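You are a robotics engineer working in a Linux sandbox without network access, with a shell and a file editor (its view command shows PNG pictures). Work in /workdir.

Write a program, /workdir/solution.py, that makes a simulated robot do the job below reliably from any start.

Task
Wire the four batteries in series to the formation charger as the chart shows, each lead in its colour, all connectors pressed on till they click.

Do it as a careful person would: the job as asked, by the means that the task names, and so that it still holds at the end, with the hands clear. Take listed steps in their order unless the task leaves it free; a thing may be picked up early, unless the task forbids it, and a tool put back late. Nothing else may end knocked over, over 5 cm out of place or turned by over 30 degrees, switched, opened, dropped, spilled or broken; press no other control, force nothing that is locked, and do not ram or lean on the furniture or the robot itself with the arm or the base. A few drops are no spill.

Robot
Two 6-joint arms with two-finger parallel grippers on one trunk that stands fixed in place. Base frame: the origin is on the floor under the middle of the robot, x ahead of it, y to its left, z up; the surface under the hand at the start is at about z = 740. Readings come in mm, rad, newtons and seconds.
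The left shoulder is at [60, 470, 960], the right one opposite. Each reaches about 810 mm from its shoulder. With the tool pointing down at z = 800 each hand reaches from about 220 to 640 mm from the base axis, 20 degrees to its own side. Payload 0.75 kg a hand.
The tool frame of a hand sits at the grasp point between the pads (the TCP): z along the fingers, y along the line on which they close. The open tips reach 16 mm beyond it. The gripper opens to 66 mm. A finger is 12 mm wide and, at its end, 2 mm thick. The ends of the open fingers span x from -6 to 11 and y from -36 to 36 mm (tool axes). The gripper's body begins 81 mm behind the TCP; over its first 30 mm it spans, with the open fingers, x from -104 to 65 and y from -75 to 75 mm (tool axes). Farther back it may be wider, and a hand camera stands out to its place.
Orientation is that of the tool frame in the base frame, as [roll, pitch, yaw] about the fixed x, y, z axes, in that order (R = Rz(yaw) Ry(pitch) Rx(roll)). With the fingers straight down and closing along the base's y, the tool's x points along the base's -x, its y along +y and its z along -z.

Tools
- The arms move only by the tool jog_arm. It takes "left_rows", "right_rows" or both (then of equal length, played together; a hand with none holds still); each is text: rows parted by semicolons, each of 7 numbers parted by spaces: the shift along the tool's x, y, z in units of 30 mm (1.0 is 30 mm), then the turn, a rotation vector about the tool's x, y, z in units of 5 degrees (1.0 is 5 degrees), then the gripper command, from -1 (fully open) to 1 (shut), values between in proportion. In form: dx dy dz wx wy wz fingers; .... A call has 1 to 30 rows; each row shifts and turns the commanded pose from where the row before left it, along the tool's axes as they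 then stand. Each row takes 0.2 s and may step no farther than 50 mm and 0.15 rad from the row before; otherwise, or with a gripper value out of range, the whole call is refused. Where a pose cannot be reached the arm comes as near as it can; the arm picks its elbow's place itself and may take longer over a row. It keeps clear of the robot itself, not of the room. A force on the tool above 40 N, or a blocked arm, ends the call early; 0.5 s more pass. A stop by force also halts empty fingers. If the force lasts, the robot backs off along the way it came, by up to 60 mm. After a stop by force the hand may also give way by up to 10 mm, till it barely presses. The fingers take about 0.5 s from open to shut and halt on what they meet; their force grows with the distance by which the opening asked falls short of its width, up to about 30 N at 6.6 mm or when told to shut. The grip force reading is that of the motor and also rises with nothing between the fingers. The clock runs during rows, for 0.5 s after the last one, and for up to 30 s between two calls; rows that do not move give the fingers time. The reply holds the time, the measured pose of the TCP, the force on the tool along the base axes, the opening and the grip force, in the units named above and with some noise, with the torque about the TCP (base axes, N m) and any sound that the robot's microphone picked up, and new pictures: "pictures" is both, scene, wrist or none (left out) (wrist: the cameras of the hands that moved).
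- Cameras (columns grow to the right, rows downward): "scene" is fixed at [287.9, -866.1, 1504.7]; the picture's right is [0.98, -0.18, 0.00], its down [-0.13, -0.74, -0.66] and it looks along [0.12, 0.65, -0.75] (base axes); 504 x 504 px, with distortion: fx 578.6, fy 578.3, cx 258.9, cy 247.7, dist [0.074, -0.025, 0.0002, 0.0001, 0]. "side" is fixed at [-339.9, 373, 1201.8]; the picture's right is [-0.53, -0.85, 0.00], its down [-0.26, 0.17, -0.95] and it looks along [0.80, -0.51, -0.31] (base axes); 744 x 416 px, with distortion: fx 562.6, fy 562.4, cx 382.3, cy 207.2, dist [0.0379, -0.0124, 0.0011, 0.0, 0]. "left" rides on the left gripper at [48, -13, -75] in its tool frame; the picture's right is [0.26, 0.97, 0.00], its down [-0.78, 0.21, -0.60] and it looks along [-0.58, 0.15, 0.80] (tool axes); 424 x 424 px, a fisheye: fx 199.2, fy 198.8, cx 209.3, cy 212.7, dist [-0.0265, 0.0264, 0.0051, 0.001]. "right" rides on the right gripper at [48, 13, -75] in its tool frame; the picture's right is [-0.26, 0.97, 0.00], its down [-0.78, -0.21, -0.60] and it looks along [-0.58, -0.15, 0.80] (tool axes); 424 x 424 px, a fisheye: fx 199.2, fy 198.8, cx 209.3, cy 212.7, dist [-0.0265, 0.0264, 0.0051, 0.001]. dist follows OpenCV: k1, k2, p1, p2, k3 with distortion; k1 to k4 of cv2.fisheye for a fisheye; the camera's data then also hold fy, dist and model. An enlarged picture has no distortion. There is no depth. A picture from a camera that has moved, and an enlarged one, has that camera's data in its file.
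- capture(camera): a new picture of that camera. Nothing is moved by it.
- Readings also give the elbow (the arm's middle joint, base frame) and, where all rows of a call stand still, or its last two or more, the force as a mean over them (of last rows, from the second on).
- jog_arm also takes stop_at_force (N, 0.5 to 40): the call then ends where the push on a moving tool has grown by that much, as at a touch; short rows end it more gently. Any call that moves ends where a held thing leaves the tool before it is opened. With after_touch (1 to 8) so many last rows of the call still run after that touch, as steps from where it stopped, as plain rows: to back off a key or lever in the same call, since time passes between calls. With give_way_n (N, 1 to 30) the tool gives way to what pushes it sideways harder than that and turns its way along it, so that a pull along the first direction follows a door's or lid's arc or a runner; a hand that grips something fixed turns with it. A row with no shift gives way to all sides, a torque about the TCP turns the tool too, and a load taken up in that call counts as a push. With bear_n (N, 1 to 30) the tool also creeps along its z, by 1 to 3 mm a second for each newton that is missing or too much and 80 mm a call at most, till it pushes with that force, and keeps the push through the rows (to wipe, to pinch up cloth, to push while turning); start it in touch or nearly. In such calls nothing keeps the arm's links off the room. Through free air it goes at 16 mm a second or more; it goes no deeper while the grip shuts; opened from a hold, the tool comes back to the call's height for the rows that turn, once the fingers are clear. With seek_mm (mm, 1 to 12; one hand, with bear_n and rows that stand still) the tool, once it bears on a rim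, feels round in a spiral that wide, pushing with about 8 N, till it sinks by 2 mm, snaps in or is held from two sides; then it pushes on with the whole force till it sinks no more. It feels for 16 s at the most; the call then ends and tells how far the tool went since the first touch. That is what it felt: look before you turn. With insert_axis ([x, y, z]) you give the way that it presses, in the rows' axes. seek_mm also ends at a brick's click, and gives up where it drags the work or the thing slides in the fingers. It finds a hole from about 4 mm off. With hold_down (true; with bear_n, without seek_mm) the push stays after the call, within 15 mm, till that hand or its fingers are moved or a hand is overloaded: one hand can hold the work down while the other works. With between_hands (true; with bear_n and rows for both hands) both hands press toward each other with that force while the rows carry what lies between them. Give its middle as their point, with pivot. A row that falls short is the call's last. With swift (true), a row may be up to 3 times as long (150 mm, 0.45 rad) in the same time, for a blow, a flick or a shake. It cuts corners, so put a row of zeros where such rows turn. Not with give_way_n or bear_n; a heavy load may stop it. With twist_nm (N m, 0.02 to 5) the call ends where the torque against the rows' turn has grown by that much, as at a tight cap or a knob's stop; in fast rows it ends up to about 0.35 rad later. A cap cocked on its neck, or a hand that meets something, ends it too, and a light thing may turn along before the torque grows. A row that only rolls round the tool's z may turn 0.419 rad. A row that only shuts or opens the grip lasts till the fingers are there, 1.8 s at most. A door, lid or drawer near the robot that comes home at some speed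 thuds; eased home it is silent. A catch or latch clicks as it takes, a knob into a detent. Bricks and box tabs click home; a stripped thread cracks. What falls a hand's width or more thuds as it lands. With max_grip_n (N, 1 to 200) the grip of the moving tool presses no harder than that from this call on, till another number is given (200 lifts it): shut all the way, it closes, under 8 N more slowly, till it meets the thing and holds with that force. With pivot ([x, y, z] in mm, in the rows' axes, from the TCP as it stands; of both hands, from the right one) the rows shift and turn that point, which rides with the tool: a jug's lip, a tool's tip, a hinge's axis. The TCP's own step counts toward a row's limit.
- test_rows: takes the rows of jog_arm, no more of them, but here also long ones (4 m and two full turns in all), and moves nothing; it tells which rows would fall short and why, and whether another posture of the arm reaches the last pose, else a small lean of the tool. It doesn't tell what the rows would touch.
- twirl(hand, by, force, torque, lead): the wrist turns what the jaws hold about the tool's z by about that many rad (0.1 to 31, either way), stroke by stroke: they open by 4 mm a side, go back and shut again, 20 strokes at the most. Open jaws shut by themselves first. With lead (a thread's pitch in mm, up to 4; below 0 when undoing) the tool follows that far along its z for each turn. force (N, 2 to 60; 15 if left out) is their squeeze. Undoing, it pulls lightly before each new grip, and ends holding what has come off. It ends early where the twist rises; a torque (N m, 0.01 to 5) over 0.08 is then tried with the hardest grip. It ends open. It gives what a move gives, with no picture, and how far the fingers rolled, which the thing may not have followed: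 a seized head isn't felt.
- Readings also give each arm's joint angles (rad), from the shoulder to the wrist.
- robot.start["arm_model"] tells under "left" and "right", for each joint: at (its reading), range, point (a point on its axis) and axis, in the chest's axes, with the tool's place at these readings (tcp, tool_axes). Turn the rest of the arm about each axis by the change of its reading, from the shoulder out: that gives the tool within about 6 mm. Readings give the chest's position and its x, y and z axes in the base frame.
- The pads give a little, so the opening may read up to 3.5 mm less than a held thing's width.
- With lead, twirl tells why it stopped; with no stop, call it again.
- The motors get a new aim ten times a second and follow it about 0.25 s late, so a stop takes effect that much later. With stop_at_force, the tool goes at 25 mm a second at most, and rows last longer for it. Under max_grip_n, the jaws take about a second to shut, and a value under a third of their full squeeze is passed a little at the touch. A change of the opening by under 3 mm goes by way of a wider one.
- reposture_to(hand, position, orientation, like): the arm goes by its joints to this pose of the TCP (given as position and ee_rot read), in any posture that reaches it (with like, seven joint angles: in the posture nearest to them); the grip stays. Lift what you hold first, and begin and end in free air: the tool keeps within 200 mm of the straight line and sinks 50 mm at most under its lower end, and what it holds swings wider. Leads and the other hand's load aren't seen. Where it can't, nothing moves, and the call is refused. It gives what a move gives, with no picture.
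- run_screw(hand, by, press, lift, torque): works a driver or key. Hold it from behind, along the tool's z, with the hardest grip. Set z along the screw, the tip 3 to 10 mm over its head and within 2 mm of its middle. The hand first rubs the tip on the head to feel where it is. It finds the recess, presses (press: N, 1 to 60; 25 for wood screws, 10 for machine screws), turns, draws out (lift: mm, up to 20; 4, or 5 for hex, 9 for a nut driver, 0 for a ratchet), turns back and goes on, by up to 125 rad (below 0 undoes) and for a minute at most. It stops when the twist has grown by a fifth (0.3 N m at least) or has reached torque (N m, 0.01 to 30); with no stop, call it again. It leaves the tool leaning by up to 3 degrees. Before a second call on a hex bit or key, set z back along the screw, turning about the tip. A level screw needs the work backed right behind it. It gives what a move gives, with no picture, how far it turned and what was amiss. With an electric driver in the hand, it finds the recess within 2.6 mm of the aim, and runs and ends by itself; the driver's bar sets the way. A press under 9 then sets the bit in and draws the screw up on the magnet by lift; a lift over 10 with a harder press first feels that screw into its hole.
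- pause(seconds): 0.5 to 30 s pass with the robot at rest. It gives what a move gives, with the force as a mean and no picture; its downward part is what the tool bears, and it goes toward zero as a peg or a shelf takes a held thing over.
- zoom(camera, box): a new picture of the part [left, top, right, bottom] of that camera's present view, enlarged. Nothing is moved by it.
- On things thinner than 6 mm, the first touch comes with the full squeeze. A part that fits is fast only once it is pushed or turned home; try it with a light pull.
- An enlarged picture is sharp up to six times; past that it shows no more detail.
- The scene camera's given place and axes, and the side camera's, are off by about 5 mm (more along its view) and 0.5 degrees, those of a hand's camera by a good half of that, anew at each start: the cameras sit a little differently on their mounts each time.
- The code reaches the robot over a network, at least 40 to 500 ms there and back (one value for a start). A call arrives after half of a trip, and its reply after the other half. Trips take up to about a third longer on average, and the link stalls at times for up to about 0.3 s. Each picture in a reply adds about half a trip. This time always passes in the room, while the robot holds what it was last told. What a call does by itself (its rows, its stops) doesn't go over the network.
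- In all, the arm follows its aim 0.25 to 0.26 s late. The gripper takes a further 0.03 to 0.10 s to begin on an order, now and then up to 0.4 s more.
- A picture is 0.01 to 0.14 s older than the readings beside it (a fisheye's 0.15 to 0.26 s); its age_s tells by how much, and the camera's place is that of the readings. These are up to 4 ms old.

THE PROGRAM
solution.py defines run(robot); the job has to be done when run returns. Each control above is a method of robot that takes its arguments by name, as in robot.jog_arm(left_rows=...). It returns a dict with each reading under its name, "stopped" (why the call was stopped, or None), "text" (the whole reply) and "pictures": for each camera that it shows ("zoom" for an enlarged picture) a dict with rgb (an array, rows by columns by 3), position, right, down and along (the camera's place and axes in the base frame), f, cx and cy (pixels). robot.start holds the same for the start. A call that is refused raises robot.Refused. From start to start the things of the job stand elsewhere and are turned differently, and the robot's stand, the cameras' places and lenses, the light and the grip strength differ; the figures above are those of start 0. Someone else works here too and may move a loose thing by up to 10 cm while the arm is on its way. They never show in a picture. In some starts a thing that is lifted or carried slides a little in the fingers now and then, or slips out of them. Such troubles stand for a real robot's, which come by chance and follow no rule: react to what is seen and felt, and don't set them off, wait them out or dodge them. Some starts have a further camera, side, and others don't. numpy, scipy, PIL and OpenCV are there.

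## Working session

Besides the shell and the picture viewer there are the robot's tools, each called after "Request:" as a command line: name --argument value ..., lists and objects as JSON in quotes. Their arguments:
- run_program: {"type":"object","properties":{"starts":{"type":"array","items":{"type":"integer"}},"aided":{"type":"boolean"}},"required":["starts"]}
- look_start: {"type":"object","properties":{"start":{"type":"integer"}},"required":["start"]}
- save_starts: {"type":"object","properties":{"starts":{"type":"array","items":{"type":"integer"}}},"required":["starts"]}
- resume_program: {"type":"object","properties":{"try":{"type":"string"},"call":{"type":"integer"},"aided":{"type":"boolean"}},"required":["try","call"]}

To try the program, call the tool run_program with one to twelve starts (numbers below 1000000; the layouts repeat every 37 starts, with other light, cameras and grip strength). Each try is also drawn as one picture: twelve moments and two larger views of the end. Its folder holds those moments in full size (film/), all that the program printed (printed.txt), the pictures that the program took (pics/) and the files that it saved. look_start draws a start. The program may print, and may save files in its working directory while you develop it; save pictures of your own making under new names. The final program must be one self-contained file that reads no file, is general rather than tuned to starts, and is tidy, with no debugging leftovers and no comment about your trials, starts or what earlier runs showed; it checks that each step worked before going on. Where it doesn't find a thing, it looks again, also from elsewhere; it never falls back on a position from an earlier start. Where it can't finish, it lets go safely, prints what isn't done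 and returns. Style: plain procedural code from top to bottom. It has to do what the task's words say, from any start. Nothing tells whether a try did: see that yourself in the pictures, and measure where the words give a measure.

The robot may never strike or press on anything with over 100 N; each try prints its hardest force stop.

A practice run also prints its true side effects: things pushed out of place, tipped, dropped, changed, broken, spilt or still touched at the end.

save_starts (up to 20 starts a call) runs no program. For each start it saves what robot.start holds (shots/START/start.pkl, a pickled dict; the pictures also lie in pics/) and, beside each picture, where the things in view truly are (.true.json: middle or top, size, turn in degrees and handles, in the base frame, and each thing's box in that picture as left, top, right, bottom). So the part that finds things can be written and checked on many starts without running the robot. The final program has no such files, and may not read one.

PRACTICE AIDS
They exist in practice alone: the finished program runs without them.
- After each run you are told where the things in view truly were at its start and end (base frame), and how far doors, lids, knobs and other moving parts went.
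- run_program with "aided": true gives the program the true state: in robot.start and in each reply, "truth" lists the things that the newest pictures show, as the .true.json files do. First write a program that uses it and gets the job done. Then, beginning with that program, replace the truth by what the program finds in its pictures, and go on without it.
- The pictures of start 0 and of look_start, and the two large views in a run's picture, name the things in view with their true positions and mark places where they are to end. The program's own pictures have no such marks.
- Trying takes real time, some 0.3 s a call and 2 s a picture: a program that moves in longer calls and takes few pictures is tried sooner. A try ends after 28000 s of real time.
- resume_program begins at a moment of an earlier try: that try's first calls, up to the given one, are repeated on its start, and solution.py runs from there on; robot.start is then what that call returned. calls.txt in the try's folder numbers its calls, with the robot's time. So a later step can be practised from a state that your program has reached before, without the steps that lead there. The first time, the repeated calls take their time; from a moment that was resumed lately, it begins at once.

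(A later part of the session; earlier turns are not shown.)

```bash
cd /workdir; for s in 0 1 2 3; do echo "=== $s"; grep -vE "^\s+(bla|red|blu) |trace_cables" runs/020_start$s/log.txt | cut -c1-420; done
```

```text
=== 0
left [ 0.1  0.4 -0.3 -2.2  0.4  1.9] [-1.5  0.2 -0.6] [(15, 0.5), (22, 0.16), (15, 0.26), (18, 0.26), (17, 0.21), (17, 0.29), (24, 0.24), (5, 0.55), (6, 0.24), (5, 0.3), (6, 0.18), (6, 0.25), (6, 0.28), (3, 0.08), (3, 0.41), (4, 0.48), (5, 0.24)]
right [ 2.   0.5 -0.5 -3.2 -2.5  3.4] [ 1.9 -4.4  0. ] [(24, 0.25), (19, 0.18), (18, 0.22), (16, 0.33), (23, 0.34), (13, 0.26), (14, 0.13), (16, 0.3), (6, 0.19), (5, 0.16), (6, 0.35), (5, 0.33), (4, 0.31), (4, 0.1), (4, 0.37), (5, 0.69), (5, 0.25), (4, 0.47)]
fixture [ 430.56 -145.72] 0.67 114.1
[132s #58] find_chart [216.  50.   0.] 235.0 fixture [ 430.6 -145.7] res 0.38 n 35 
[147s #70] observe black
[170s #76] examine True (-150.2,-273.7,755.1) tilt 1 top@79 boot@54/-1 flaw 0.05 | true [-151. -273.  756.] err [ 0.8 -0.7 -0.9] tilt 0 yaw 53.0 
[177s #80] last_look [ 0.  -0.3 -0.1] 
[186s #87] grip 0 -> 20.8 
[188s #88] pick lean 35 s 28.1 off 1.3 around -45 q [0.21 0.41 2.09 0.01 1.25 0.05] 
[190s #90] look_in_hand lean 35 s 28.6 off 0.8 around -43 mouth moved [-0.1 -0.   0.4] now (-146.3,-274.3,790.2) tilt 17 top@-93 boot@38/12 | true [-147. -274.  792.] err [ 0.7 -0.3 -1.8] tilt 19 yaw 39.0 
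[190s #90] PIVOT black table force 4 askew 34.0 cost 0.1 [-146. -248.  740.]
[201s #96] right_up lean 1 s 28.1 off 0.7 around -43 
[201s #97] AFTER (-144.0,-246.8,781.5) tilt 0 top@-27 boot@74/0 | true [-140. -243.  785.] err [-4.  -3.8 -3.5] tilt 34 yaw 80.0
[203s #99] look_in_hand lean 32 s 28.9 off 0.8 around -41 mouth moved [-14.4   0.   -3.9] now (-139.4,-244.1,790.6) tilt 30 top@-149 boot@75/22 | true [-140. -244.  793.] err [ 0.6 -0.1 -2.4] tilt 33 yaw 80.0 
[203s #99] PIVOT black top force 4 askew 44.0 cost 0.3 [ 58. -80. 826.]
[219s #106] right_up lean -12 s 28.3 off 0.6 around -41 
[219s #107] AFTER (57.3,-80.8,857.5) tilt 1 top@16 boot@79/-1 | true [ 64. -77. 863.] err [-6.7 -3.8 -5.5] tilt 46 yaw 92.0
[222s #109] look_in_hand lean 32 s 29.0 off 0.5 around -41 mouth moved [-21.2  -0.   -3.4] now (95.6,-104.2,880.4) tilt 29 top@176 boot@86/-0 | true [  95. -104.  883.] err [ 0.6 -0.2 -2.6] tilt 31 yaw 91.0 
[283s #158] lower_on_post C+ OK q [0.31 0.24 1.93 0.54 0.56 2.17] (60.3,-123.4,876.6) tilt 0 top@94 boot@-89/0 | true [  60. -125.  879.] err [ 0.3  1.6 -2.4] tilt 4 yaw -85.0
      (0.4,-2.8,852.6)(-0.4,-0.9,848.6)(-0.6,0.6,848.2)(-0.6,-0.6,846.2)(-0.3,-0.7,846.4)(1.2,0.1,840.6)(1.8,0.2,840.4)(2.2,-0.4,848.5)(-0.6,-2.1,851.2)(-3.9,-1.5,845.7)(-2.1,-1.9,846.7)(-1.7,-2.4,840.6)(-1.6,-2.3,840.6)(-2.2,-2.9,847.2)(1.0,1.8,850.3)(3.4,0.9,847.3)(2.0,2.3,846.9)(5.5,3.6,844.1)(7.1,-1.1,840.6)(5.9,-0.6,848.4)(-3.9,-4.4,852.0)(-2.4,-6.7,848.5)(-2.8,-4.4,849.2)(-4.7,-2.3,847.0)(-4.3,-3.3,846.9)(-1.4,
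[288s #162] bear_down C+ OK (-1.2,0.2,837.4|3)(-1.6,-1.0,832.8|7)(-1.2,-0.7,827.6|15*)(-1.0,-0.5,827.5)
[313s #176] observe red
[327s #182] examine True (13.8,382.9,754.6) tilt 0 top@21 boot@65/-0 flaw 0.04 | true [ 13. 382. 756.] err [ 0.8  0.9 -1.4] tilt 0 yaw 63.0 
[336s #186] last_look [-0.2  0.4 -0.3] 
[345s #193] grip 0 -> 20.5 
[346s #194] pick lean 36 s 29.9 off 0.5 around -45 q [0.35 0.89 1.17 0.41 1.6  0.63] 
[348s #196] look_in_hand lean 34 s 30.0 off 0.5 around -45 mouth moved [ 0.6 -0.   0.5] now (15.1,383.5,793.7) tilt 2 top@18 boot@66/-2 | true [ 15. 383. 796.] err [ 0.1  0.5 -2.3] tilt 0 yaw 64.0 
[348s #196] PIVOT red table force 4 askew 34.0 cost 0.2 [ 84. 412. 740.]
[359s #202] right_up lean 0 s 30.3 off 0.4 around -45 
[359s #203] AFTER (78.7,410.2,774.6) tilt 1 top@-25 boot@60/-0 | true [ 85. 411. 779.] err [-6.3 -0.8 -4.4] tilt 35 yaw 63.0
[360s #205] look_in_hand lean 27 s 29.7 off 0.6 around -43 mouth moved [-13.1   0.   -3.5] now (84.3,412.1,792.5) tilt 26 top@-163 boot@60/19 | true [ 85. 412. 795.] err [-0.7  0.1 -2.5] tilt 35 yaw 63.0 
[360s #205] PIVOT red top force 4 askew 44.0 cost 0.3 [ 50. 280. 827.]
[375s #212] right_up lean -17 s 30.1 off 0.5 around -43 
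[375s #213] AFTER (46.7,280.4,863.9) tilt 2 top@-31 boot@35/-1 | true [ 56. 278. 870.] err [-9.3  2.4 -6.1] tilt 54 yaw 49.0
[378s #215] look_in_hand lean 27 s 29.3 off 0.1 around -42 mouth moved [-22.6  -0.   -2.5] now (54.8,348.6,833.0) tilt 42 top@173 boot@42/31 | true [ 55. 348. 835.] err [-0.2  0.6 -2. ] tilt 54 yaw 49.0 
[448s #272] lower_on_post A+ FAILED q [0.84 0.9  0.76 0.45 1.49 1.53] (-58.2,127.9,871.1) tilt 1 top@-154 boot@83/0 | true [-57. 128. 872.] err [-1.2 -0.1 -0.9] tilt 12 yaw 81.0
      (2.5,-0.7,851.8)(0.8,-1.8,848.8)(-1.4,0.9,843.7)(-1.0,1.3,844.9)(0.7,-1.7,848.3)(1.4,-3.0,843.4)(0.5,-2.5,843.5)(-0.2,-1.5,853.1)(1.9,-0.2,854.3)(-0.3,1.3,844.0)(2.6,2.6,845.0)(3.5,1.6,847.2)(1.2,2.2,846.6)(3.6,-0.2,844.2)(3.6,-0.1,844.2)(5.2,-0.3,854.0)(-0.9,-2.2,857.6)(-4.4,-1.9,841.8)(-3.4,-2.1,846.4)(-3.5,-1.7,846.5)(-1.5,-0.8,845.8)(-1.3,-3.8,843.5)(-1.6,-4.0,843.1)(-1.3,-4.6,850.6)(4.1,2.9,852.9)(5.1,3.7,
[450s #274] look_in_hand lean 35 s 29.2 off 0.2 around -41 mouth moved [-3.9 -0.  -2.5] now (-56.9,155.1,878.6) tilt 20 top@24 boot@108/-2 | true [-57. 154. 879.] err [ 0.1  1.1 -0.4] tilt 19 yaw 105.0 
[503s #318] lower_on_post A+ OK q [0.8  0.91 0.8  0.63 1.49 1.47] (-64.0,124.2,876.0) tilt 0 top@7 boot@83/-0 | true [-64. 123. 876.] err [0.  1.2 0. ] tilt 2 yaw 80.0
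      (0.7,-1.1,853.2)(1.0,0.5,844.8)(-1.3,0.4,844.9)(-1.3,0.0,844.7)(-0.7,-0.2,844.9)(0.3,-0.8,841.2)(-0.0,-0.6,840.4)(1.0,-1.8,848.0)(3.1,0.9,853.3)(1.6,1.6,847.0)(2.7,2.2,843.0)(3.3,1.7,842.9)(2.4,3.6,849.8)(0.1,-2.5,855.3)(-3.8,-0.3,843.9)(-3.2,-0.9,845.3)(-2.8,-0.7,845.3)(-2.4,-2.3,846.9)(-0.7,-3.9,843.2)(-0.5,-4.1,843.0)(-0.8,-4.2,851.4)(6.7,1.7,854.1)(3.3,3.7,848.6)(3.3,4.1,844.3)(3.6,4.2,844.7)(4.3,4.0,847.5)
[509s #323] bear_down A+ OK (-0.2,0.4,836.0|3)(-0.4,0.5,835.3|6)(-0.4,0.6,834.8|7)(-0.1,0.8,829.7|14*)(-0.2,0.9,829.9)
[513s #326] END cpu 55
=== 1
left [ 0.1  0.1 -0.1 -1.2  2.  -1.3] [-1.4  1.3  0.5] [(13, 0.28), (17, 0.3), (23, 0.16), (24, 0.22), (16, 0.22), (13, 0.14), (24, 0.25), (24, 0.24), (5, 0.31), (5, 0.16), (4, 0.16), (6, 0.08), (6, 0.18), (5, 0.26), (5, 0.32), (4, 0.37), (3, 0.58), (4, 0.14)]
right [-1.2 -0.3  0.   3.5  1.9 -1.7] [-1.8  0.1 -0.9] [(17, 0.3), (24, 0.43), (23, 0.25), (14, 0.47), (19, 0.19), (24, 0.38), (22, 0.47), (6, 0.3), (4, 0.16), (4, 0.22), (4, 0.11), (4, 0.13), (5, 0.2), (5, 0.5), (2, 0.31), (5, 0.24), (3, 0.24)]
fixture [469.91   2.26] 0.14 136.3
[167s #63] find_chart [216.  40.   0.] 235.0 fixture [469.9   2.3] res 0.32 n 35 
[212s #84] observe black
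[239s #91] examine True (-154.6,-61.2,755.6) tilt 2 top@180 boot@-74/0 flaw 0.42 | true [-154.  -62.  756.] err [-0.6  0.8 -0.4] tilt 0 yaw -77.0 
[248s #95] last_look [ 0.5 -0.8  0.3] 
[259s #102] grip 0 -> 20.3 
[261s #103] pick lean -34 s 29.3 off 0.6 around 15 q [ 1.21  0.92  1.07 -0.47  1.58  2.35] 
[262s #105] look_in_hand lean -33 s 29.3 off 0.9 around 15 mouth moved [-1.  -0.   0.6] now (-153.9,-62.4,789.9) tilt 3 top@122 boot@-74/3 | true [-154.  -61.  791.] err [ 0.1 -1.4 -1.1] tilt 0 yaw -77.0 
[262s #105] PIVOT black table force 8 askew 34.0 cost 0.3 [-166.  -58.  740.]
[280s #114] right_up lean 1 s 29.8 off 0.7 around 15 
[280s #115] AFTER (-167.3,-63.2,780.5) tilt 1 top@58 boot@-90/1 | true [-169.  -56.  785.] err [ 1.7 -7.2 -4.5] tilt 36 yaw -97.0
[282s #117] look_in_hand lean -33 s 29.0 off 0.7 around 14 mouth moved [16.7 -0.  -5.2] now (-137.0,-57.9,794.5) tilt 34 top@-74 boot@-93/-32 | true [-137.  -57.  796.] err [-0.  -0.9 -1.5] tilt 36 yaw -97.0 
[282s #117] PIVOT black top force 8 askew 44.0 cost 0.3 [-58. -80. 826.]
[298s #124] right_up lean 11 s 29.4 off 0.5 around 14 
[298s #125] AFTER (-54.0,-87.4,863.4) tilt 2 top@70 boot@-104/2 | true [-53. -78. 868.] err [-1.  -9.4 -4.6] tilt 44 yaw -114.0
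[301s #127] look_in_hand lean -34 s 29.1 off 0.4 around 13 mouth moved [22.1  0.  -4.6] now (-121.3,-107.5,885.7) tilt 44 top@-90 boot@-108/-43 | true [-120. -108.  887.] err [-1.3  0.5 -1.3] tilt 45 yaw -115.0 
[332s #145] lower_on_post B- OK q [ 0.56  0.67  1.22  0.56  1.49 -2.01] (-63.1,-125.4,872.9) tilt 1 top@80 boot@128/-1 | true [ -61. -127.  873.] err [-2.1  1.6 -0.1] tilt 1 yaw 122.0
      (0.8,0.5,850.3)(1.0,1.1,848.2)(-1.1,-0.9,846.1)(1.0,-0.7,844.9)(-0.2,0.6,846.7)(1.9,0.5,842.7)(2.3,0.5,842.5)(4.0,1.3,852.1)(-4.0,-0.5,849.0)(-2.6,1.1,847.0)(-2.6,1.6,847.5)(-1.5,2.3,846.1)(-3.2,1.4,846.7)(-1.6,2.0,840.5)(-1.3,1.2,838.4)
[338s #149] bear_down B- OK (-1.5,1.2,835.2|7)(-1.5,1.2,834.7|7)(-1.4,1.2,829.5|16*)(-1.6,1.2,829.6)
[364s #163] observe red
[382s #169] examine True (123.0,467.6,756.1) tilt 1 top@118 boot@-141/0 flaw 0.08 | true [123. 467. 756.] err [-0.   0.6  0.1] tilt 0 yaw -142.0 
[390s #173] last_look [-0.7  0.9 -0.6] 
[401s #180] grip 0 -> 20.7 
[403s #181] pick lean -36 s 29.6 off 0.4 around -135 q [ 0.22  0.84  1.2  -0.65  1.23  1.94] 
[403s #182] !! jog_arm stopped in row 1 (left hand): the held thing left the tool; the commanded pose is now the measured one None
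[404s #182] carry FAILED w 0.0 
[404s #183] look_in_hand lean -36 s 29.6 off 0.4 around -135 mouth moved [0. 0. 0.] now (129.6,465.0,792.0) tilt 2 top@127 boot@-142/0 | true [ 88. 475. 757.] err [ 41.6 -10.   35. ] tilt 3 yaw -118.0 
[404s #183] PIVOT red table force 8 askew 34.0 cost 0.1 [154. 442. 740.]
[409s #184] carry FAILED w 0.0 
[409s #184] right_up FAILED 
[411s #185] carry FAILED w 0.0 
[417s #188] set_down done 
[417s #188] END cpu 52
=== 2
left [-0.6 -0.   0.   1.3 -0.1  0.9] [ 1.7  2.1 -1.3] [(17, 0.11), (23, 0.25), (15, 0.23), (14, 0.13), (18, 0.19), (16, 0.14), (24, 0.15), (5, 0.31), (4, 0.18), (4, 0.19), (4, 0.16), (6, 0.12), (6, 0.31), (3, 0.2), (3, 0.1), (4, 0.73), (3, 0.19)]
right [ 1.7  0.3 -0.  -4.3 -1.4 -1.9] [-2.8  0.8 -0.4] [(22, 0.15), (19, 0.27), (22, 0.21), (24, 0.15), (22, 0.13), (22, 0.18), (22, 0.16), (24, 0.2), (7, 0.28), (4, 0.11), (6, 0.24), (3, 0.34), (4, 0.16), (4, 0.14), (5, 0.29), (6, 0.22), (5, 0.24), (4, 0.24)]
fixture [ 426.98 -150.45] 0.21 117.8
[140s #59] find_chart [244.  50.   0.] 235.0 fixture [ 427.  -150.5] res 0.26 n 35 
[157s #71] observe black
[185s #77] examine True (10.8,-371.6,754.1) tilt 1 top@116 boot@-78/1 flaw 0.43 | true [  10. -372.  756.] err [ 0.8  0.4 -1.9] tilt 0 yaw -77.0 
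[201s #82] last_look [0.1 0.3 0.1] 
[207s #86] grip 0 -> 20.7 
[208s #87] pick lean -35 s 30.0 off 0.1 around -150 q [-0.29  0.7   1.51  0.29  1.48 -2.7 ] 
[210s #89] look_in_hand lean -28 s 30.5 off 1.5 around -149 mouth moved [-1.7 -0.   1.9] now (10.2,-371.7,789.9) tilt 7 top@-44 boot@-79/-6 | true [  10. -372.  793.] err [ 0.2  0.3 -3.1] tilt 0 yaw -77.0 
[210s #89] PIVOT black table force 4 askew 44.0 cost 0.4 [  24. -408.  740.]
[223s #95] right_up lean 16 s 29.5 off 1.1 around -149 
[223s #96] AFTER (25.5,-411.4,777.3) tilt 0 top@-25 boot@-76/-0 | true [  31. -418.  785.] err [-5.5  6.6 -7.7] tilt 50 yaw -87.0
[226s #98] look_in_hand lean -27 s 30.7 off 1.7 around -148 mouth moved [22.8  0.  -2.1] now (2.8,-387.3,791.5) tilt 48 top@107 boot@-75/48 | true [   2. -387.  795.] err [ 0.8 -0.3 -3.5] tilt 54 yaw -72.0 
[226s #98] PIVOT black top force 4 askew 54.0 cost 0.4 [ 58. -80. 826.]
[243s #105] right_up lean 27 s 29.3 off 1.0 around -148 
[243s #106] AFTER (60.1,-83.3,863.3) tilt 1 top@43 boot@-40/-0 | true [ 71. -84. 871.] err [-10.9   0.7  -7.7] tilt 61 yaw -57.0
[248s #108] look_in_hand lean -33 s 30.5 off 1.4 around -151 mouth moved [30.1 -0.  -1.8] now (2.1,-204.0,838.8) tilt 60 top@171 boot@-56/49 | true [   1. -203.  840.] err [ 1.1 -1.  -1.2] tilt 62 yaw -58.0 
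[261s #117] lower_on_post B- OK q [ 0.38  0.44  1.62  0.34  1.57 -2.59] (-60.5,-122.5,874.0) tilt 1 top@-92 boot@-44/-1 | true [ -61. -121.  875.] err [ 0.5 -1.5 -1. ] tilt 2 yaw -45.0
      (3.0,0.2,850.5)(1.4,0.5,848.3)(-1.0,-0.7,845.6)(-1.2,-1.0,845.5)(-0.1,-0.2,845.2)(-0.5,-0.5,839.6)(-0.4,-0.7,838.3)
[267s #122] bear_down B- OK (-0.4,-0.7,836.1|1)(-0.5,-0.6,835.4|3)(-1.2,-0.3,833.2|11)(-1.1,-0.3,830.0|14*)(-1.2,-0.2,830.0)
[294s #136] observe red
[309s #142] examine True (23.4,448.7,755.9) tilt 2 top@-60 boot@101/2 flaw 0.69 | true [ 24. 448. 756.] err [-0.6  0.7 -0.1] tilt 0 yaw 101.0 
[316s #146] last_look [-0.3  0.1 -0.3] 
[326s #153] grip 0 -> 20.7 
[327s #154] pick lean -35 s 30.6 off 0.2 around 15 q [ 0.57  0.84  1.22 -0.31  1.65  2.65] 
[330s #156] look_in_hand lean -35 s 30.6 off 0.2 around 15 mouth moved [-0.3  0.   0.2] now (26.5,420.2,791.1) tilt 30 top@74 boot@114/-23 | true [ 27. 420. 792.] err [-0.5  0.2 -0.9] tilt 30 yaw 115.0 
[330s #156] PIVOT red table force 4 askew 44.0 cost 0.2 [-16. 422. 740.]
[342s #162] right_up lean 9 s 30.5 off 0.1 around 15 
[342s #163] AFTER (-12.7,422.4,780.4) tilt 0 top@44 boot@113/-0 | true [ -7. 414. 786.] err [-5.7  8.4 -5.6] tilt 46 yaw 108.0
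[344s #165] look_in_hand lean -39 s 30.3 off 0.3 around 14 mouth moved [24.3  0.  -6.8] now (-6.6,414.4,794.7) tilt 49 top@128 boot@108/-47 | true [ -8. 415. 795.] err [ 1.4 -0.6 -0.3] tilt 46 yaw 109.0 
[344s #165] PIVOT red top force 4 askew 54.0 cost 0.3 [ 50. 280. 827.]
[359s #172] right_up lean 15 s 30.0 off 0.2 around 14 
[359s #173] AFTER (50.3,282.7,859.8) tilt 1 top@-35 boot@107/1 | true [ 55. 273. 865.] err [-4.7  9.7 -5.2] tilt 49 yaw 101.0
[361s #175] look_in_hand lean -39 s 30.2 off 0.3 around 12 mouth moved [26.5 -0.  -5.7] now (28.5,342.7,890.2) tilt 53 top@120 boot@101/-51 | true [ 28. 343. 890.] err [ 0.5 -0.3  0.2] tilt 50 yaw 100.0 
[370s #180] lower_on_post charger+ OK q [ 1.13  0.94  0.74 -0.53  1.88  2.2 ] (-64.0,219.6,871.0) tilt 0 top@-45 boot@53/0 | true [-64. 220. 871.] err [-0.  -0.4 -0. ] tilt 3 yaw 51.0
      (0.1,-0.6,852.6)(0.5,-0.2,846.9)(-0.4,-0.6,838.7)
[375s #184] bear_down charger+ OK (-0.4,-0.3,835.6|3)(-0.4,-0.5,833.9|11)(-0.0,0.7,829.2|17*)(0.1,0.7,829.2)
[380s #186] END cpu 55
=== 3
left [-1.1  0.   0.1  2.2  2.6 -0.1] [ 0.  -0.5 -5.6] [(16, 0.4), (22, 0.26), (21, 0.32), (12, 0.19), (16, 0.14), (24, 0.14), (20, 0.35), (6, 0.4), (4, 0.28), (4, 0.32), (5, 0.2), (5, 0.11), (5, 1.35), (7, 0.41), (5, 0.31), (4, 0.2), (4, 0.35)]
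right [ 0.7  0.2  0.  -1.8  1.5 -0.5] [-1.3 -1.8  1.7] [(17, 0.17), (23, 0.16), (24, 0.17), (19, 0.42), (16, 0.18), (22, 0.29), (20, 0.16), (5, 0.19), (3, 0.29), (2, 0.17), (3, 0.14), (3, 0.12), (4, 0.34), (5, 0.36), (3, 1.95), (4, 0.22), (4, 0.15), (2, 0.34), (5, 0.28), (3, 0.52)]
fixture [468.55   0.21] 0.25 156.4
[184s #69] find_chart [220.  20.   0.] 235.0 fixture [468.6   0.2] res 0.38 n 37 
[202s #81] observe black
[230s #88] examine True (-14.6,-190.4,754.7) tilt 2 top@-0 boot@-46/-1 flaw 0.30 | true [ -14. -190.  756.] err [-0.6 -0.4 -1.3] tilt 0 yaw -48.0 
[240s #92] last_look gone 
[246s #95] pick FAILED 
[263s #106] observe red
[279s #112] examine True (54.2,361.3,754.7) tilt 1 top@37 boot@-112/1 flaw 0.05 | true [ 54. 361. 756.] err [ 0.2  0.3 -1.3] tilt 0 yaw -113.0 
[285s #116] last_look [-0.6 -0.4  0.5] 
[294s #122] grip 0 -> 20.5 
[296s #123] pick lean -35 s 30.7 off 0.8 around -22 q [ 0.03  0.92  1.07  0.46  1.6  -2.39] 
[298s #125] look_in_hand lean -37 s 30.6 off 1.1 around -22 mouth moved [ 0.6  0.  -0.5] now (27.2,389.3,790.8) tilt 31 top@-98 boot@-125/-28 | true [ 28. 389. 792.] err [-0.8  0.3 -1.2] tilt 29 yaw -127.0 
[298s #125] PIVOT red table force 8 askew 44.0 cost 0.1 [ -6. 402. 740.]
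[313s #132] right_up lean 7 s 31.4 off 0.8 around -22 
[313s #133] AFTER (-2.9,401.5,778.9) tilt 0 top@64 boot@-120/0 | true [  6. 406. 784.] err [-8.9 -4.5 -5.1] tilt 43 yaw -116.0
[315s #135] look_in_hand lean -36 s 30.6 off 0.2 around -21 mouth moved [22.4 -0.  -6.3] now (5.3,407.3,794.3) tilt 43 top@-142 boot@-114/-39 | true [  6. 406. 795.] err [-0.7  1.3 -0.7] tilt 43 yaw -116.0 
[315s #135] PIVOT red top force 8 askew 54.0 cost 0.3 [-50. 280. 827.]
[332s #142] right_up lean 18 s 30.7 off 0.1 around -21 
[332s #143] AFTER (-51.7,281.3,863.6) tilt 1 top@-18 boot@-151/1 | true [-41. 283. 870.] err [-10.7  -1.7  -6.4] tilt 53 yaw -143.0
[335s #145] look_in_hand lean -46 s 30.4 off 0.2 around -20 mouth moved [31.5 -0.  -8.3] now (-110.3,251.3,842.3) tilt 67 top@-154 boot@-165/-67 | true [-111.  252.  843.] err [ 0.7 -0.7 -0.7] tilt 68 yaw -165.0 
[392s #186] lower_on_post charger+ OK q [ 0.42  0.81  1.08  0.44  1.92 -2.53] (-57.3,222.3,867.6) tilt 1 top@-170 boot@-149/-0 | true [-57. 223. 869.] err [-0.3 -0.7 -1.4] tilt 4 yaw -149.0
      (0.2,-1.5,850.1)(-1.1,-0.2,847.0)(-0.2,0.5,845.8)(0.7,-0.1,845.5)(0.9,-0.3,845.9)(0.9,-1.0,841.7)(-0.0,-0.8,839.5)(-0.6,-0.9,846.9)(-3.0,1.0,849.9)(-2.2,-1.1,847.0)(-2.7,-1.0,847.3)(-3.9,0.7,847.7)(-1.4,-1.8,846.0)(-2.4,-1.1,840.1)(-1.6,-1.1,839.1)(-2.1,-1.2,845.7)(3.6,0.5,850.8)(2.6,0.5,847.3)(2.0,0.5,841.8)(2.2,0.4,841.7)(2.3,0.6,850.4)(-5.6,-1.3,850.7)(-6.5,-0.5,847.3)(-5.5,-0.7,846.2)(-4.6,-0.8,840.9)(-4.5,
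[398s #191] bear_down charger+ FAILED (-0.1,-0.3,834.7|4)(0.3,-0.2,832.4|12)(0.4,-0.1,832.5|9)(0.6,0.0,830.8|12)(0.4,0.1,831.0)
[418s #204] bear_down charger+ OK (17.9,-1.5,844.6|5)(18.1,-1.0,843.4|10*)(17.8,-0.8,843.4)
[420s #205] press_top charger+ OK (-0.6,-0.4,901.7|-1)(-1.3,1.2,881.7)(-2.3,0.1,876.6)(-1.2,-0.1,875.6)(0.3,-0.7,875.0)(-1.5,1.4,875.4)(0.7,0.3,866.7)(0.1,0.8,866.4|5)(0.3,1.1,865.2|10*)(0.1,1.4,865.3)(0.9,1.2,914.8)
[420s #205] END cpu 48
```

```bash
cd /workdir; for s in 5 6 8 9 10 11 13 14; do echo "=== $s"; grep -E "PIVOT|AFTER|look_in_hand|FAILED|Error|!!|resume|last_look gone|examine" runs/020_start$s/log.txt | cut -c1-190; done
```

```text
=== 5
[225s #94] examine True (-164.6,-123.3,755.5) tilt 1 top@100 boot@-61/1 flaw 0.10 | true [-165. -123.  756.] err [ 0.4 -0.3 -0.5] tilt 0 yaw -61.0 
[243s #105] look_in_hand lean 34 s 30.4 off 0.1 around 156 mouth moved [ 0.1 -0.   0.4] now (-134.8,-122.6,788.7) tilt 2 top@110 boot@-60/2 | true [-135. -123.  790.] err [ 0.2  0.4 -1.3] ti
[243s #105] PIVOT black table force 8 askew 54.0 cost 0.7 [-166.  -88.  740.]
[257s #113] AFTER (-163.1,-89.6,777.9) tilt 0 top@125 boot@-52/0 | true [-166.  -80.  784.] err [ 2.9 -9.6 -6.1] tilt 55 yaw -39.0
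[259s #115] look_in_hand lean 25 s 31.0 off 0.3 around 154 mouth moved [-23.2   0.   -0.5] now (-136.2,-80.0,793.1) tilt 45 top@-75 boot@-41/-40 | true [-136.  -80.  796.] err [-0.2  0.  -2.
[259s #115] PIVOT black top force 8 askew 34.0 cost 0.4 [-58. -80. 826.]
[273s #122] AFTER (-53.7,-87.2,864.6) tilt 1 top@62 boot@-35/0 | true [-58. -80. 870.] err [ 4.3 -7.2 -5.4] tilt 45 yaw -31.0
[275s #124] look_in_hand lean 25 s 31.2 off 0.0 around 154 mouth moved [-18.2   0.   -2.4] now (-125.6,-112.6,885.0) tilt 33 top@-61 boot@-31/-30 | true [-126. -113.  887.] err [ 0.4  0.4 -2
[325s #164] bear_down C+ FAILED (0.6,-5.0,834.6|4)(1.0,-4.8,832.1|12)(0.9,-4.8,831.5|16)(0.8,-4.8,831.0|19)(0.5,-4.9,831.4)
[377s #194] examine True (126.7,310.9,755.5) tilt 1 top@81 boot@52/-1 flaw 0.09 | true [127. 312. 756.] err [-0.3 -1.1 -0.5] tilt 0 yaw 54.0 
[404s #211] look_in_hand lean 43 s 30.6 off 0.2 around 37 mouth moved [-0.1  0.   0.3] now (155.8,281.6,790.5) tilt 1 top@69 boot@53/-1 | true [156. 282. 792.] err [-0.2 -0.4 -1.5] tilt 1 ya
[404s #211] PIVOT red table force 8 askew 54.0 cost 1.0 [174. 302. 740.]
    raise LinAlgError("SVD did not converge")
numpy.linalg.LinAlgError: SVD did not converge
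=== 6
[204s #78] examine True (158.9,-341.4,754.6) tilt 3 top@102 boot@-156/1 flaw 0.28 | true [ 158. -341.  756.] err [ 0.9 -0.4 -1.4] tilt 0 yaw -154.0 
[224s #89] look_in_hand lean -25 s 30.3 off 0.6 around -127 mouth moved [-3.9  0.   2.9] now (128.8,-339.7,790.7) tilt 7 top@-122 boot@-164/-5 | true [ 127. -342.  793.] err [ 1.8  2.3 -2.3]
[224s #89] PIVOT black table force 4 askew 34.0 cost 0.1 [ 144. -318.  740.]
[240s #97] AFTER (145.5,-316.0,778.4) tilt 0 top@145 boot@-113/0 | true [ 149. -323.  784.] err [-3.5  7.  -5.6] tilt 41 yaw -111.0
[243s #99] look_in_hand lean -28 s 29.9 off 0.7 around -131 mouth moved [18.9 -0.  -3.6] now (179.4,-321.6,791.9) tilt 37 top@121 boot@-115/23 | true [ 179. -322.  794.] err [ 0.4  0.4 -2.1]
[243s #99] PIVOT black top force 4 askew 44.0 cost 0.3 [ 58. -80. 826.]
[261s #106] AFTER (57.1,-77.5,862.2) tilt 1 top@53 boot@-78/0 | true [ 66. -82. 869.] err [-8.9  4.5 -6.8] tilt 52 yaw -85.0
[264s #108] look_in_hand lean -35 s 29.9 off 0.6 around -132 mouth moved [25.   0.  -4.2] now (-4.3,-201.1,887.2) tilt 55 top@128 boot@-85/50 | true [  -4. -200.  889.] err [-0.3 -1.1 -1.8] 
[330s #138] examine True (-150.4,316.9,755.9) tilt 1 top@147 boot@-74/0 flaw 0.19 | true [-150.  317.  756.] err [-0.4 -0.1 -0.1] tilt 0 yaw -73.0 
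[357s #155] look_in_hand lean 44 s 29.5 off 0.8 around 137 mouth moved [ 0.3 -0.   0.3] now (-146.4,345.7,790.6) tilt 2 top@96 boot@-76/2 | true [-147.  346.  792.] err [ 0.6 -0.3 -1.4] tilt
[357s #155] PIVOT red table force 4 askew 34.0 cost 0.1 [-156.  382.  740.]
[370s #162] AFTER (-150.8,382.5,781.8) tilt 0 top@169 boot@-122/-0 | true [-145.  385.  785.] err [-5.8 -2.5 -3.2] tilt 31 yaw -111.0
[372s #164] look_in_hand lean 38 s 29.5 off 0.6 around 134 mouth moved [-13.2   0.   -6. ] now (-145.1,354.7,792.4) tilt 29 top@-165 boot@-115/-19 | true [-146.  355.  793.] err [ 0.9 -0.3 -
[372s #164] PIVOT red top force 4 askew 44.0 cost 0.2 [ 50. 280. 827.]
[388s #171] AFTER (50.9,279.8,863.1) tilt 1 top@-7 boot@-134/1 | true [ 59. 281. 867.] err [-8.1 -1.2 -3.9] tilt 45 yaw -121.0
[392s #173] look_in_hand lean 24 s 29.8 off 1.0 around 126 mouth moved [-14.8  -0.   -2. ] now (28.2,350.1,882.4) tilt 29 top@-180 boot@-123/-17 | true [ 30. 351. 885.] err [-1.8 -0.9 -2.6] 
[425s #194] bear_down charger+ FAILED (3.5,2.8,835.3|3)(3.8,3.0,833.6|7)(3.8,2.8,832.7|13)(3.7,2.7,832.5|13)(3.5,2.4,832.4)
=== 8
[188s #77] examine True (-150.4,-272.7,755.4) tilt 2 top@86 boot@-163/1 flaw 0.06 | true [-151. -272.  756.] err [ 0.6 -0.7 -0.6] tilt 0 yaw -164.0 
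[210s #91] look_in_hand lean 36 s 29.0 off 0.5 around -173 mouth moved [-0.5  0.   0.3] now (-119.3,-303.3,789.3) tilt 1 top@123 boot@-163/-0 | true [-120. -303.  791.] err [ 0.7 -0.3 -1.7] 
[210s #91] PIVOT black table force 4 askew 44.0 cost 0.2 [ -96. -288.  740.]
[224s #99] AFTER (-90.6,-284.6,781.3) tilt 1 top@-166 boot@-157/-1 | true [ -84. -281.  786.] err [-6.6 -3.6 -4.7] tilt 45 yaw -161.0
[226s #101] look_in_hand lean 35 s 29.4 off 0.9 around -173 mouth moved [-21.2  -0.   -4.9] now (-53.6,-280.9,793.4) tilt 44 top@-150 boot@-159/-44 | true [ -55. -282.  794.] err [ 1.4  1.1 
[226s #101] PIVOT black top force 4 askew 54.0 cost 0.4 [ 58. -80. 826.]
[242s #108] AFTER (59.9,-78.2,859.2) tilt 0 top@43 boot@-141/0 | true [ 66. -73. 865.] err [-6.1 -5.2 -5.8] tilt 51 yaw -150.0
[245s #110] look_in_hand lean 33 s 29.8 off 0.1 around -172 mouth moved [-24.8   0.   -2.2] now (66.0,-138.6,882.5) tilt 36 top@-168 boot@-130/-30 | true [  65. -139.  884.] err [ 1.   0.4 -
[315s #162] lower_on_post C+ FAILED q [ 0.88  0.98  0.62 -0.54  1.72 -1.26] (63.2,-124.7,875.3) tilt 0 top@-159 boot@-67/0 | true [  63. -125.  877.] err [ 0.2  0.3 -1.7] tilt 1 yaw -70.0
[317s #164] look_in_hand lean 35 s 30.2 off 0.6 around -170 mouth moved [-1.  -0.  -0.2] now (95.0,-123.2,881.2) tilt 22 top@-136 boot@-54/-3 | true [  94. -124.  883.] err [ 1.   0.8 -1.8] 
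[391s #221] lower_on_post C+ FAILED q [ 0.9   0.97  0.68 -0.58  1.69 -1.27] (62.2,-125.5,870.4) tilt 0 top@-12 boot@-67/-0 | true [  62. -125.  873.] err [ 0.2 -0.5 -2.6] tilt 0 yaw -68.0
[394s #223] look_in_hand lean 39 s 30.2 off 0.5 around -169 mouth moved [-1.6  0.  -1.1] now (93.5,-122.7,881.1) tilt 20 top@-129 boot@-51/-4 | true [  93. -124.  884.] err [ 0.5  1.3 -2.9] 
[465s #279] lower_on_post C+ FAILED q [ 0.93  0.9   0.84 -0.66  1.58 -1.3 ] (60.3,-124.9,869.8) tilt 1 top@41 boot@-60/0 | true [  60. -125.  872.] err [ 0.3  0.1 -2.2] tilt 1 yaw -62.0
[468s #281] look_in_hand lean 43 s 30.2 off 1.0 around -168 mouth moved [-1.2  0.  -1. ] now (89.7,-125.9,880.2) tilt 18 top@-118 boot@-44/-5 | true [  89. -127.  883.] err [ 0.7  1.1 -2.8] 
[542s #339] bear_down C+ FAILED (1.9,0.1,837.7|13)(1.4,-0.2,837.5|9)(1.6,-0.9,836.5|20)(2.0,-0.8,836.0|24)(2.4,0.1,837.5)
[560s #349] bear_down C+ FAILED (4.4,18.3,839.8|0)(2.3,18.5,835.3|2)(1.7,19.1,834.9)
[561s #350] press_top C+ FAILED (2.5,-1.3,898.9|1)(0.3,0.3,884.1)(-0.5,-0.3,878.8)(-0.7,-1.0,859.7)(-0.6,-0.7,859.4|0)(-2.6,-0.5,855.0|2)(-3.2,0.1,854.6)(-3.7,0.2,897.2)
[574s #360] bear_down C+ FAILED (5.3,18.1,841.0|1)(3.8,17.1,836.5|1)(4.4,18.0,838.0)
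[576s #361] press_top C+ FAILED (-1.7,-1.0,898.1|-2)(2.6,0.6,883.3)(-1.2,1.0,876.1)(-0.3,-0.6,874.8)(-0.2,-1.2,877.9)(-0.2,-0.0,878.2)(0.7,0.2,864.4)(0.3,-0.9,860.6|1)(-1.2,-1.9,856.2|1)(-0.
[609s #378] examine True (46.4,359.9,756.1) tilt 1 top@103 boot@21/-0 flaw 0.06 | true [ 47. 360. 756.] err [-0.6 -0.1  0.1] tilt 0 yaw 22.0 
[636s #395] look_in_hand lean 27 s 30.2 off 0.1 around 4 mouth moved [3.  0.  1.7] now (44.8,359.4,792.8) tilt 26 top@157 boot@35/14 | true [ 46. 361. 794.] err [-1.2 -1.6 -1.2] tilt 32 yaw 
[636s #395] PIVOT red table force 4 askew 44.0 cost 0.7 [-16. 412. 740.]
[650s #403] AFTER (-9.0,415.8,782.2) tilt 1 top@-149 boot@34/1 | true [ -1. 421. 787.] err [-8.  -5.2 -4.8] tilt 53 yaw 27.0
[652s #405] look_in_hand lean 25 s 30.7 off 0.1 around 4 mouth moved [-21.7  -0.   -1. ] now (-2.0,421.3,793.1) tilt 43 top@-142 boot@33/43 | true [ -1. 421. 795.] err [-1.   0.3 -1.9] tilt 
[652s #405] PIVOT red top force 4 askew 54.0 cost 0.4 [-50. 280. 827.]
[671s #415] AFTER (-46.1,283.0,866.1) tilt 0 top@17 boot@-2/-0 | true [-34. 283. 873.] err [-12.1   0.   -6.9] tilt 63 yaw -14.0
[675s #417] look_in_hand lean 25 s 31.0 off 0.0 around 3 mouth moved [-28.    0.    1.4] now (-64.4,352.6,835.5) tilt 54 top@-179 boot@-4/54 | true [-64. 353. 837.] err [-0.4 -0.4 -1.5] tilt
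=== 9
[195s #91] examine True (-151.4,-272.8,755.2) tilt 1 top@31 boot@148/0 flaw 0.06 | true [-151. -274.  756.] err [-0.4  1.2 -0.8] tilt 0 yaw 148.0 
[218s #108] look_in_hand lean 43 s 29.0 off 1.2 around -151 mouth moved [ 0.3 -0.   0.4] now (-122.2,-275.2,791.1) tilt 2 top@20 boot@150/2 | true [-122. -276.  793.] err [-0.2  0.8 -1.9] ti
[218s #108] PIVOT black table force 8 askew 44.0 cost 0.2 [-126. -328.  740.]
[230s #115] AFTER (-126.4,-328.9,779.6) tilt 1 top@-10 boot@137/1 | true [-118. -332.  784.] err [-8.4  3.1 -4.4] tilt 45 yaw 126.0
[232s #117] look_in_hand lean 22 s 28.5 off 1.2 around -143 mouth moved [-11.4  -0.   -2.3] now (-122.8,-301.1,792.4) tilt 21 top@165 boot@127/-17 | true [-119. -303.  796.] err [-3.8  1.9 -
[232s #117] PIVOT black top force 8 askew 54.0 cost 0.8 [ 58. -80. 826.]
[251s #127] AFTER (56.7,-82.8,857.8) tilt 1 top@49 boot@135/-0 | true [ 68. -84. 867.] err [-11.3   1.2  -9.2] tilt 74 yaw 107.0
[255s #129] look_in_hand lean 22 s 28.2 off 0.7 around -141 mouth moved [-25.1   0.    2.1] now (66.8,-151.5,884.0) tilt 31 top@172 boot@130/-24 | true [  70. -152.  887.] err [-3.2  0.5 -3.
[298s #163] bear_down C+ FAILED (-4.7,9.7,831.8|-0)(-5.1,9.5,831.1|5)(-4.8,9.4,830.7|16)(-4.6,9.6,830.2|22)(-4.6,9.7,830.5)
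[313s #173] bear_down C+ FAILED (1.1,9.8,837.2|-0)(0.3,9.3,827.3|1)(2.2,10.0,827.9)
[315s #174] press_top C+ FAILED (-1.2,-1.2,895.9|2)(0.0,-0.2,882.8)(0.0,0.9,876.6)(-0.4,0.1,863.5)(-1.7,-1.0,859.8|-0)(-2.2,-1.3,850.0|1)(-0.4,-0.7,850.6)(-0.4,-1.4,897.3)
[324s #182] bear_down C+ FAILED (3.0,10.9,841.0|-0)(1.9,10.0,838.6|1)(-0.2,11.3,825.5|2)(4.0,13.3,827.4)
[326s #183] press_top C+ FAILED (0.5,0.6,898.5|-0)(-1.1,-0.9,883.1)(-0.3,-0.5,875.7)(1.0,0.1,864.3)(0.1,0.1,863.6|-0)(-0.9,-0.8,861.2|1)(-2.6,0.6,848.2|2)(1.4,2.5,850.0)(3.1,4.4,897.8)
[364s #200] examine True (179.9,411.4,753.2) tilt 0 top@114 boot@-81/0 flaw 0.41 | true [182. 410. 756.] err [-2.1  1.4 -2.8] tilt 0 yaw -81.0 
[389s #216] look_in_hand lean -34 s 31.6 off 1.1 around -8 mouth moved [-0.3  0.  -0.6] now (150.0,412.9,792.9) tilt 1 top@79 boot@-81/1 | true [152. 412. 795.] err [-2.   0.9 -2.1] tilt 1 y
[389s #216] PIVOT red table force 8 askew 44.0 cost 0.1 [134. 432. 740.]
[402s #223] AFTER (124.4,421.4,772.0) tilt 2 top@-12 boot@-121/1 | true [133. 429. 779.] err [-8.6 -7.6 -7. ] tilt 48 yaw -117.0
[403s #225] look_in_hand lean -43 s 31.5 off 1.2 around -6 mouth moved [26.7 -0.  -8.1] now (160.1,430.4,793.5) tilt 52 top@-128 boot@-122/-51 | true [161. 429. 795.] err [-0.9  1.4 -1.5] ti
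[403s #225] PIVOT red top force 8 askew 54.0 cost 0.5 [ 50. 280. 827.]
[422s #235] AFTER (45.7,276.2,866.2) tilt 0 top@30 boot@-145/0 | true [ 57. 282. 874.] err [-11.3  -5.8  -7.8] tilt 52 yaw -136.0
[425s #237] look_in_hand lean -45 s 31.8 off 1.0 around -4 mouth moved [28.4 -0.  -8.2] now (55.6,346.2,843.8) tilt 79 top@-151 boot@-128/-78 | true [ 56. 346. 845.] err [-0.4  0.2 -1.2] til
=== 10
[199s #78] examine True (-152.7,-273.0,755.5) tilt 1 top@75 boot@14/-0 flaw 0.05 | true [-151. -273.  756.] err [-1.7 -0.  -0.5] tilt 0 yaw 13.0 
[220s #90] look_in_hand lean 35 s 30.0 off 0.1 around 8 mouth moved [-0.2  0.   1. ] now (-151.2,-271.9,788.8) tilt 1 top@83 boot@14/-0 | true [-150. -272.  791.] err [-1.2  0.1 -2.2] tilt 0
[220s #90] PIVOT black table force 4 askew 54.0 cost 0.7 [ -96. -258.  740.]
[238s #99] AFTER (-91.1,-262.0,779.6) tilt 0 top@-2 boot@-38/-0 | true [ -82. -267.  787.] err [-9.1  5.  -7.4] tilt 54 yaw -45.0
[240s #101] look_in_hand lean 26 s 29.9 off 0.6 around 9 mouth moved [-23.4  -0.   -1.8] now (-53.9,-298.0,793.9) tilt 44 top@149 boot@-43/44 | true [ -53. -298.  797.] err [-0.9  0.  -3.1] 
[240s #101] PIVOT black top force 4 askew 34.0 cost 0.4 [ 58. -80. 826.]
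[256s #108] AFTER (56.9,-74.8,858.5) tilt 1 top@37 boot@-46/-0 | true [ 62. -79. 864.] err [-5.1  4.2 -5.5] tilt 43 yaw -48.0
[260s #110] look_in_hand lean 26 s 29.8 off 0.5 around 9 mouth moved [-17.2   0.   -2.9] now (61.5,-148.3,884.2) tilt 34 top@143 boot@-47/34 | true [  62. -148.  887.] err [-0.5 -0.3 -2.8] t
[345s #159] examine True (53.2,362.1,754.4) tilt 1 top@119 boot@-172/-0 flaw 0.06 | true [ 54. 361. 756.] err [-0.8  1.1 -1.6] tilt 0 yaw -172.0 
[370s #173] look_in_hand lean 37 s 29.9 off 0.5 around -136 mouth moved [-0.5 -0.   0.5] now (53.7,363.1,790.4) tilt 1 top@99 boot@-170/0 | true [ 56. 361. 793.] err [-2.3  2.1 -2.6] tilt 0 
[370s #173] PIVOT red table force 4 askew 54.0 cost 0.4 [-16. 412. 740.]
[385s #180] AFTER (-16.7,412.8,778.8) tilt 1 top@-31 boot@158/1 | true [ -5. 416. 786.] err [-11.7  -3.2  -7.2] tilt 53 yaw 142.0
[388s #182] look_in_hand lean 24 s 30.6 off 1.5 around -130 mouth moved [-22.3  -0.   -1.1] now (20.6,388.3,790.0) tilt 41 top@-156 boot@145/-24 | true [ 23. 388. 794.] err [-2.4  0.3 -4. ] 
[388s #182] PIVOT red top force 4 askew 34.0 cost 0.3 [-50. 280. 827.]
[403s #189] AFTER (-47.5,278.5,865.4) tilt 1 top@-50 boot@145/1 | true [-38. 280. 871.] err [-9.5 -1.5 -5.6] tilt 46 yaw 138.0
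[407s #191] look_in_hand lean 23 s 30.5 off 1.5 around -130 mouth moved [-16.9   0.   -1.9] now (-112.4,162.0,827.7) tilt 9 top@-161 boot@144/-5 | true [-109.  163.  831.] err [-3.4 -1.  -3.
[469s #235] bear_down charger+ FAILED (-7.9,-1.4,836.3|3)(-7.3,-1.8,835.7|1)(-7.3,-1.7,832.9|2)(-7.1,-2.1,830.9|18)(-7.3,-1.9,831.3)
=== 11
[236s #88] examine True (-148.8,-274.5,756.1) tilt 1 top@100 boot@99/-1 flaw 0.09 | true [-150. -274.  756.] err [ 1.2 -0.5  0.1] tilt 0 yaw 98.0 
[258s #102] look_in_hand lean 35 s 30.9 off 1.0 around -113 mouth moved [ 0. -0.  1.] now (-120.1,-274.9,791.3) tilt 1 top@60 boot@100/-1 | true [-122. -274.  793.] err [ 1.9 -0.9 -1.7] tilt
[258s #102] PIVOT black table force 8 askew 54.0 cost 0.5 [ -46. -278.  740.]
[273s #109] AFTER (-47.7,-281.9,769.9) tilt 2 top@15 boot@91/-0 | true [ -38. -286.  779.] err [-9.7  4.1 -9.1] tilt 68 yaw 76.0
[276s #111] look_in_hand lean 17 s 31.3 off 2.2 around -101 mouth moved [-22.3  -0.   -0.5] now (-106.2,-255.0,796.6) tilt 35 top@157 boot@77/-7 | true [-107. -254.  801.] err [ 0.8 -1.  -4.
[276s #111] PIVOT black top force 8 askew 34.0 cost 0.3 [ 58. -80. 826.]
[293s #119] AFTER (58.2,-80.5,856.0) tilt 1 top@-19 boot@71/0 | true [ 67. -86. 866.] err [ -8.8   5.5 -10. ] tilt 76 yaw 66.0
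[296s #121] look_in_hand lean 6 s 31.4 off 7.8 around -104 mouth moved [-18.2  -0.    1.1] now (38.6,-153.9,884.1) tilt 23 top@150 boot@73/-5 | true [  37. -154.  891.] err [ 1.6  0.1 -6.9] 
[320s #134] bear_down C+ FAILED (-3.5,-0.5,830.4|-0)(-1.2,-0.5,828.1|5)(-0.2,-1.7,823.6|10)(-0.6,-1.7,824.4)
[337s #145] bear_down C+ FAILED (-3.4,3.9,836.4|1)(-5.0,4.7,835.2|2)(-10.5,1.5,823.4|0)(-10.0,0.6,824.6)
[338s #146] press_top C+ FAILED (1.3,-1.0,896.0|-0)(1.4,-0.3,884.2)(-0.4,-0.5,877.2)(1.0,0.3,865.6)(0.9,0.7,865.2|1)(-0.5,1.4,864.0|2)(-5.4,-1.5,852.1|0)(-4.9,-2.3,853.3)(-5.9,-2.6,897.6)
[350s #154] bear_down C+ FAILED (-6.2,1.8,826.6|0)(-5.7,2.3,826.5)
[352s #155] press_top C+ FAILED (-0.5,0.6,899.3|-0)(1.9,1.2,886.9)(1.2,-1.4,876.7)(-0.2,-0.9,875.1)(0.8,-0.3,878.1)(1.1,-0.2,862.2)(-1.6,-1.3,855.4|0)(-1.2,-0.9,855.3)(-1.5,-0.9,895.1)
[397s #172] examine True (-151.7,316.9,755.5) tilt 0 top@-74 boot@26/0 flaw 0.04 | true [-151.  317.  756.] err [-0.7 -0.1 -0.5] tilt 0 yaw 25.0 
[419s #187] look_in_hand lean -34 s 28.3 off 1.6 around 45 mouth moved [-0.5 -0.   0.5] now (-148.5,314.4,791.3) tilt 21 top@73 boot@24/-14 | true [-149.  314.  792.] err [ 0.5  0.4 -0.7] ti
[419s #187] PIVOT red table force 8 askew 54.0 cost 0.5 [-46. 412. 740.]
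[435s #194] AFTER (-48.2,412.8,775.0) tilt 1 top@-22 boot@82/0 | true [-42. 405. 781.] err [-6.2  7.8 -6. ] tilt 56 yaw 65.0
[438s #196] look_in_hand lean -40 s 27.9 off 0.9 around 45 mouth moved [27.   0.  -4.9] now (-109.3,405.3,792.6) tilt 37 top@127 boot@76/-25 | true [-109.  405.  793.] err [-0.3  0.3 -0.4] t
[438s #196] PIVOT red top force 8 askew 34.0 cost 0.3 [-50. 280. 827.]
[452s #203] AFTER (-47.2,277.2,862.0) tilt 1 top@-19 boot@68/-0 | true [-47. 275. 865.] err [-0.2  2.2 -3. ] tilt 3 yaw 67.0
[455s #205] look_in_hand lean -8 s 27.3 off 1.5 around 43 mouth moved [ 1.5  0.  -0.3] now (-76.4,346.9,882.1) tilt 2 top@111 boot@70/-1 | true [-77. 346. 885.] err [ 0.6  0.9 -2.9] tilt 3 y
[531s #260] lower_on_post charger+ FAILED q [ 0.74  0.78  0.91 -0.07  1.57  2.55] (-62.9,220.1,873.4) tilt 1 top@-27 boot@60/-0 | true [-63. 219. 876.] err [ 0.1  1.1 -2.6] tilt 1 yaw 57.0
[535s #262] look_in_hand lean -5 s 27.1 off 1.9 around 43 mouth moved [-1.  -0.   0.1] now (-126.8,291.4,834.8) tilt 20 top@104 boot@58/-14 | true [-127.  292.  837.] err [ 0.2 -0.6 -2.2] ti
=== 13
[169s #80] examine True (22.9,-363.7,755.9) tilt 1 top@-22 boot@123/1 flaw 0.18 | true [  24. -363.  756.] err [-1.1 -0.7 -0.1] tilt 0 yaw 121.0 
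[192s #92] look_in_hand lean -8 s 30.7 off 7.0 around -17 mouth moved [-5.8 -0.   5.1] now (49.9,-363.6,787.5) tilt 29 top@-63 boot@134/28 | true [  51. -363.  793.] err [-1.1 -0.6 -5.5] til
[192s #92] PIVOT black table force 8 askew 34.0 cost 0.3 [  44. -368.  740.]
[207s #101] AFTER (44.5,-358.2,776.1) tilt 1 top@-18 boot@160/1 | true [  47. -359.  780.] err [-2.5  0.8 -3.9] tilt 54 yaw 157.0
[209s #103] look_in_hand lean -27 s 28.5 off 0.4 around -15 mouth moved [18.7  0.  -1. ] now (47.6,-388.5,793.0) tilt 52 top@143 boot@167/-50 | true [  48. -387.  795.] err [-0.4 -1.5 -2. ] 
[209s #103] PIVOT black top force 8 askew 44.0 cost 0.3 [ 58. -80. 826.]
[226s #110] AFTER (53.3,-72.6,864.1) tilt 1 top@-13 boot@173/1 | true [ 61. -75. 870.] err [-7.7  2.4 -5.9] tilt 48 yaw 171.0
[230s #112] look_in_hand lean 62 s 1.0 off 0.4 around -18 mouth moved [  7.9  -0.  -27.3] now (-53.3,-193.6,815.5) tilt 45 top@-22 boot@-177/42 | true [ -56. -193.  798.] err [ 2.7 -0.6 17.5
[243s #119] !! jog_arm stopped in row 5 (right hand): the force on the tool passed its limit at 40 N (the readings are from after the stop); the commanded pose is now the measured one None
[249s #121] right_up FAILED 
[296s #141] examine True (-151.0,316.6,755.8) tilt 2 top@-114 boot@-116/-2 flaw 0.37 | true [-151.  317.  756.] err [ 0.  -0.4 -0.2] tilt 0 yaw -116.0 
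[312s #153] look_in_hand lean -33 s 29.2 off 0.3 around -175 mouth moved [-1.1  0.  -0. ] now (-148.5,345.7,791.2) tilt 19 top@72 boot@-114/19 | true [-149.  346.  792.] err [ 0.5 -0.3 -0.8]
[312s #153] PIVOT red table force 8 askew 34.0 cost 0.1 [-156.  382.  740.]
[323s #160] AFTER (-155.9,381.6,779.9) tilt 0 top@163 boot@-87/0 | true [-154.  375.  784.] err [-1.9  6.6 -4.1] tilt 38 yaw -91.0
[325s #162] look_in_hand lean -37 s 28.6 off 0.1 around -174 mouth moved [17.4 -0.  -6.3] now (-153.7,344.9,793.0) tilt 38 top@99 boot@-90/38 | true [-153.  345.  794.] err [-0.7 -0.1 -1. ] 
[325s #162] PIVOT red top force 8 askew 44.0 cost 0.2 [ 50. 280. 827.]
[343s #172] AFTER (55.4,285.0,860.9) tilt 1 top@-68 boot@-81/-1 | true [ 58. 277. 865.] err [-2.6  8.  -4.1] tilt 43 yaw -85.0
[345s #174] look_in_hand lean -38 s 28.6 off 0.5 around -172 mouth moved [21.2 -0.  -6. ] now (26.8,347.1,886.4) tilt 44 top@106 boot@-86/43 | true [ 27. 347. 887.] err [-0.2  0.1 -0.6] tilt
[412s #225] lower_on_post charger+ FAILED q [ 0.49  0.51  1.52  0.74  0.98 -1.58] (-60.2,221.4,875.4) tilt 0 top@-123 boot@75/0 | true [-60. 223. 876.] err [-0.2 -1.6 -0.6] tilt 0 yaw 77.0
[416s #227] look_in_hand lean -40 s 28.9 off 1.0 around -174 mouth moved [ 1.4  0.  -0.7] now (-133.6,292.3,830.3) tilt 33 top@-173 boot@54/24 | true [-133.  293.  831.] err [-0.6 -0.7 -0.7]
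=== 14
AttributeError: 'NoneType' object has no attribute 'middle'
```

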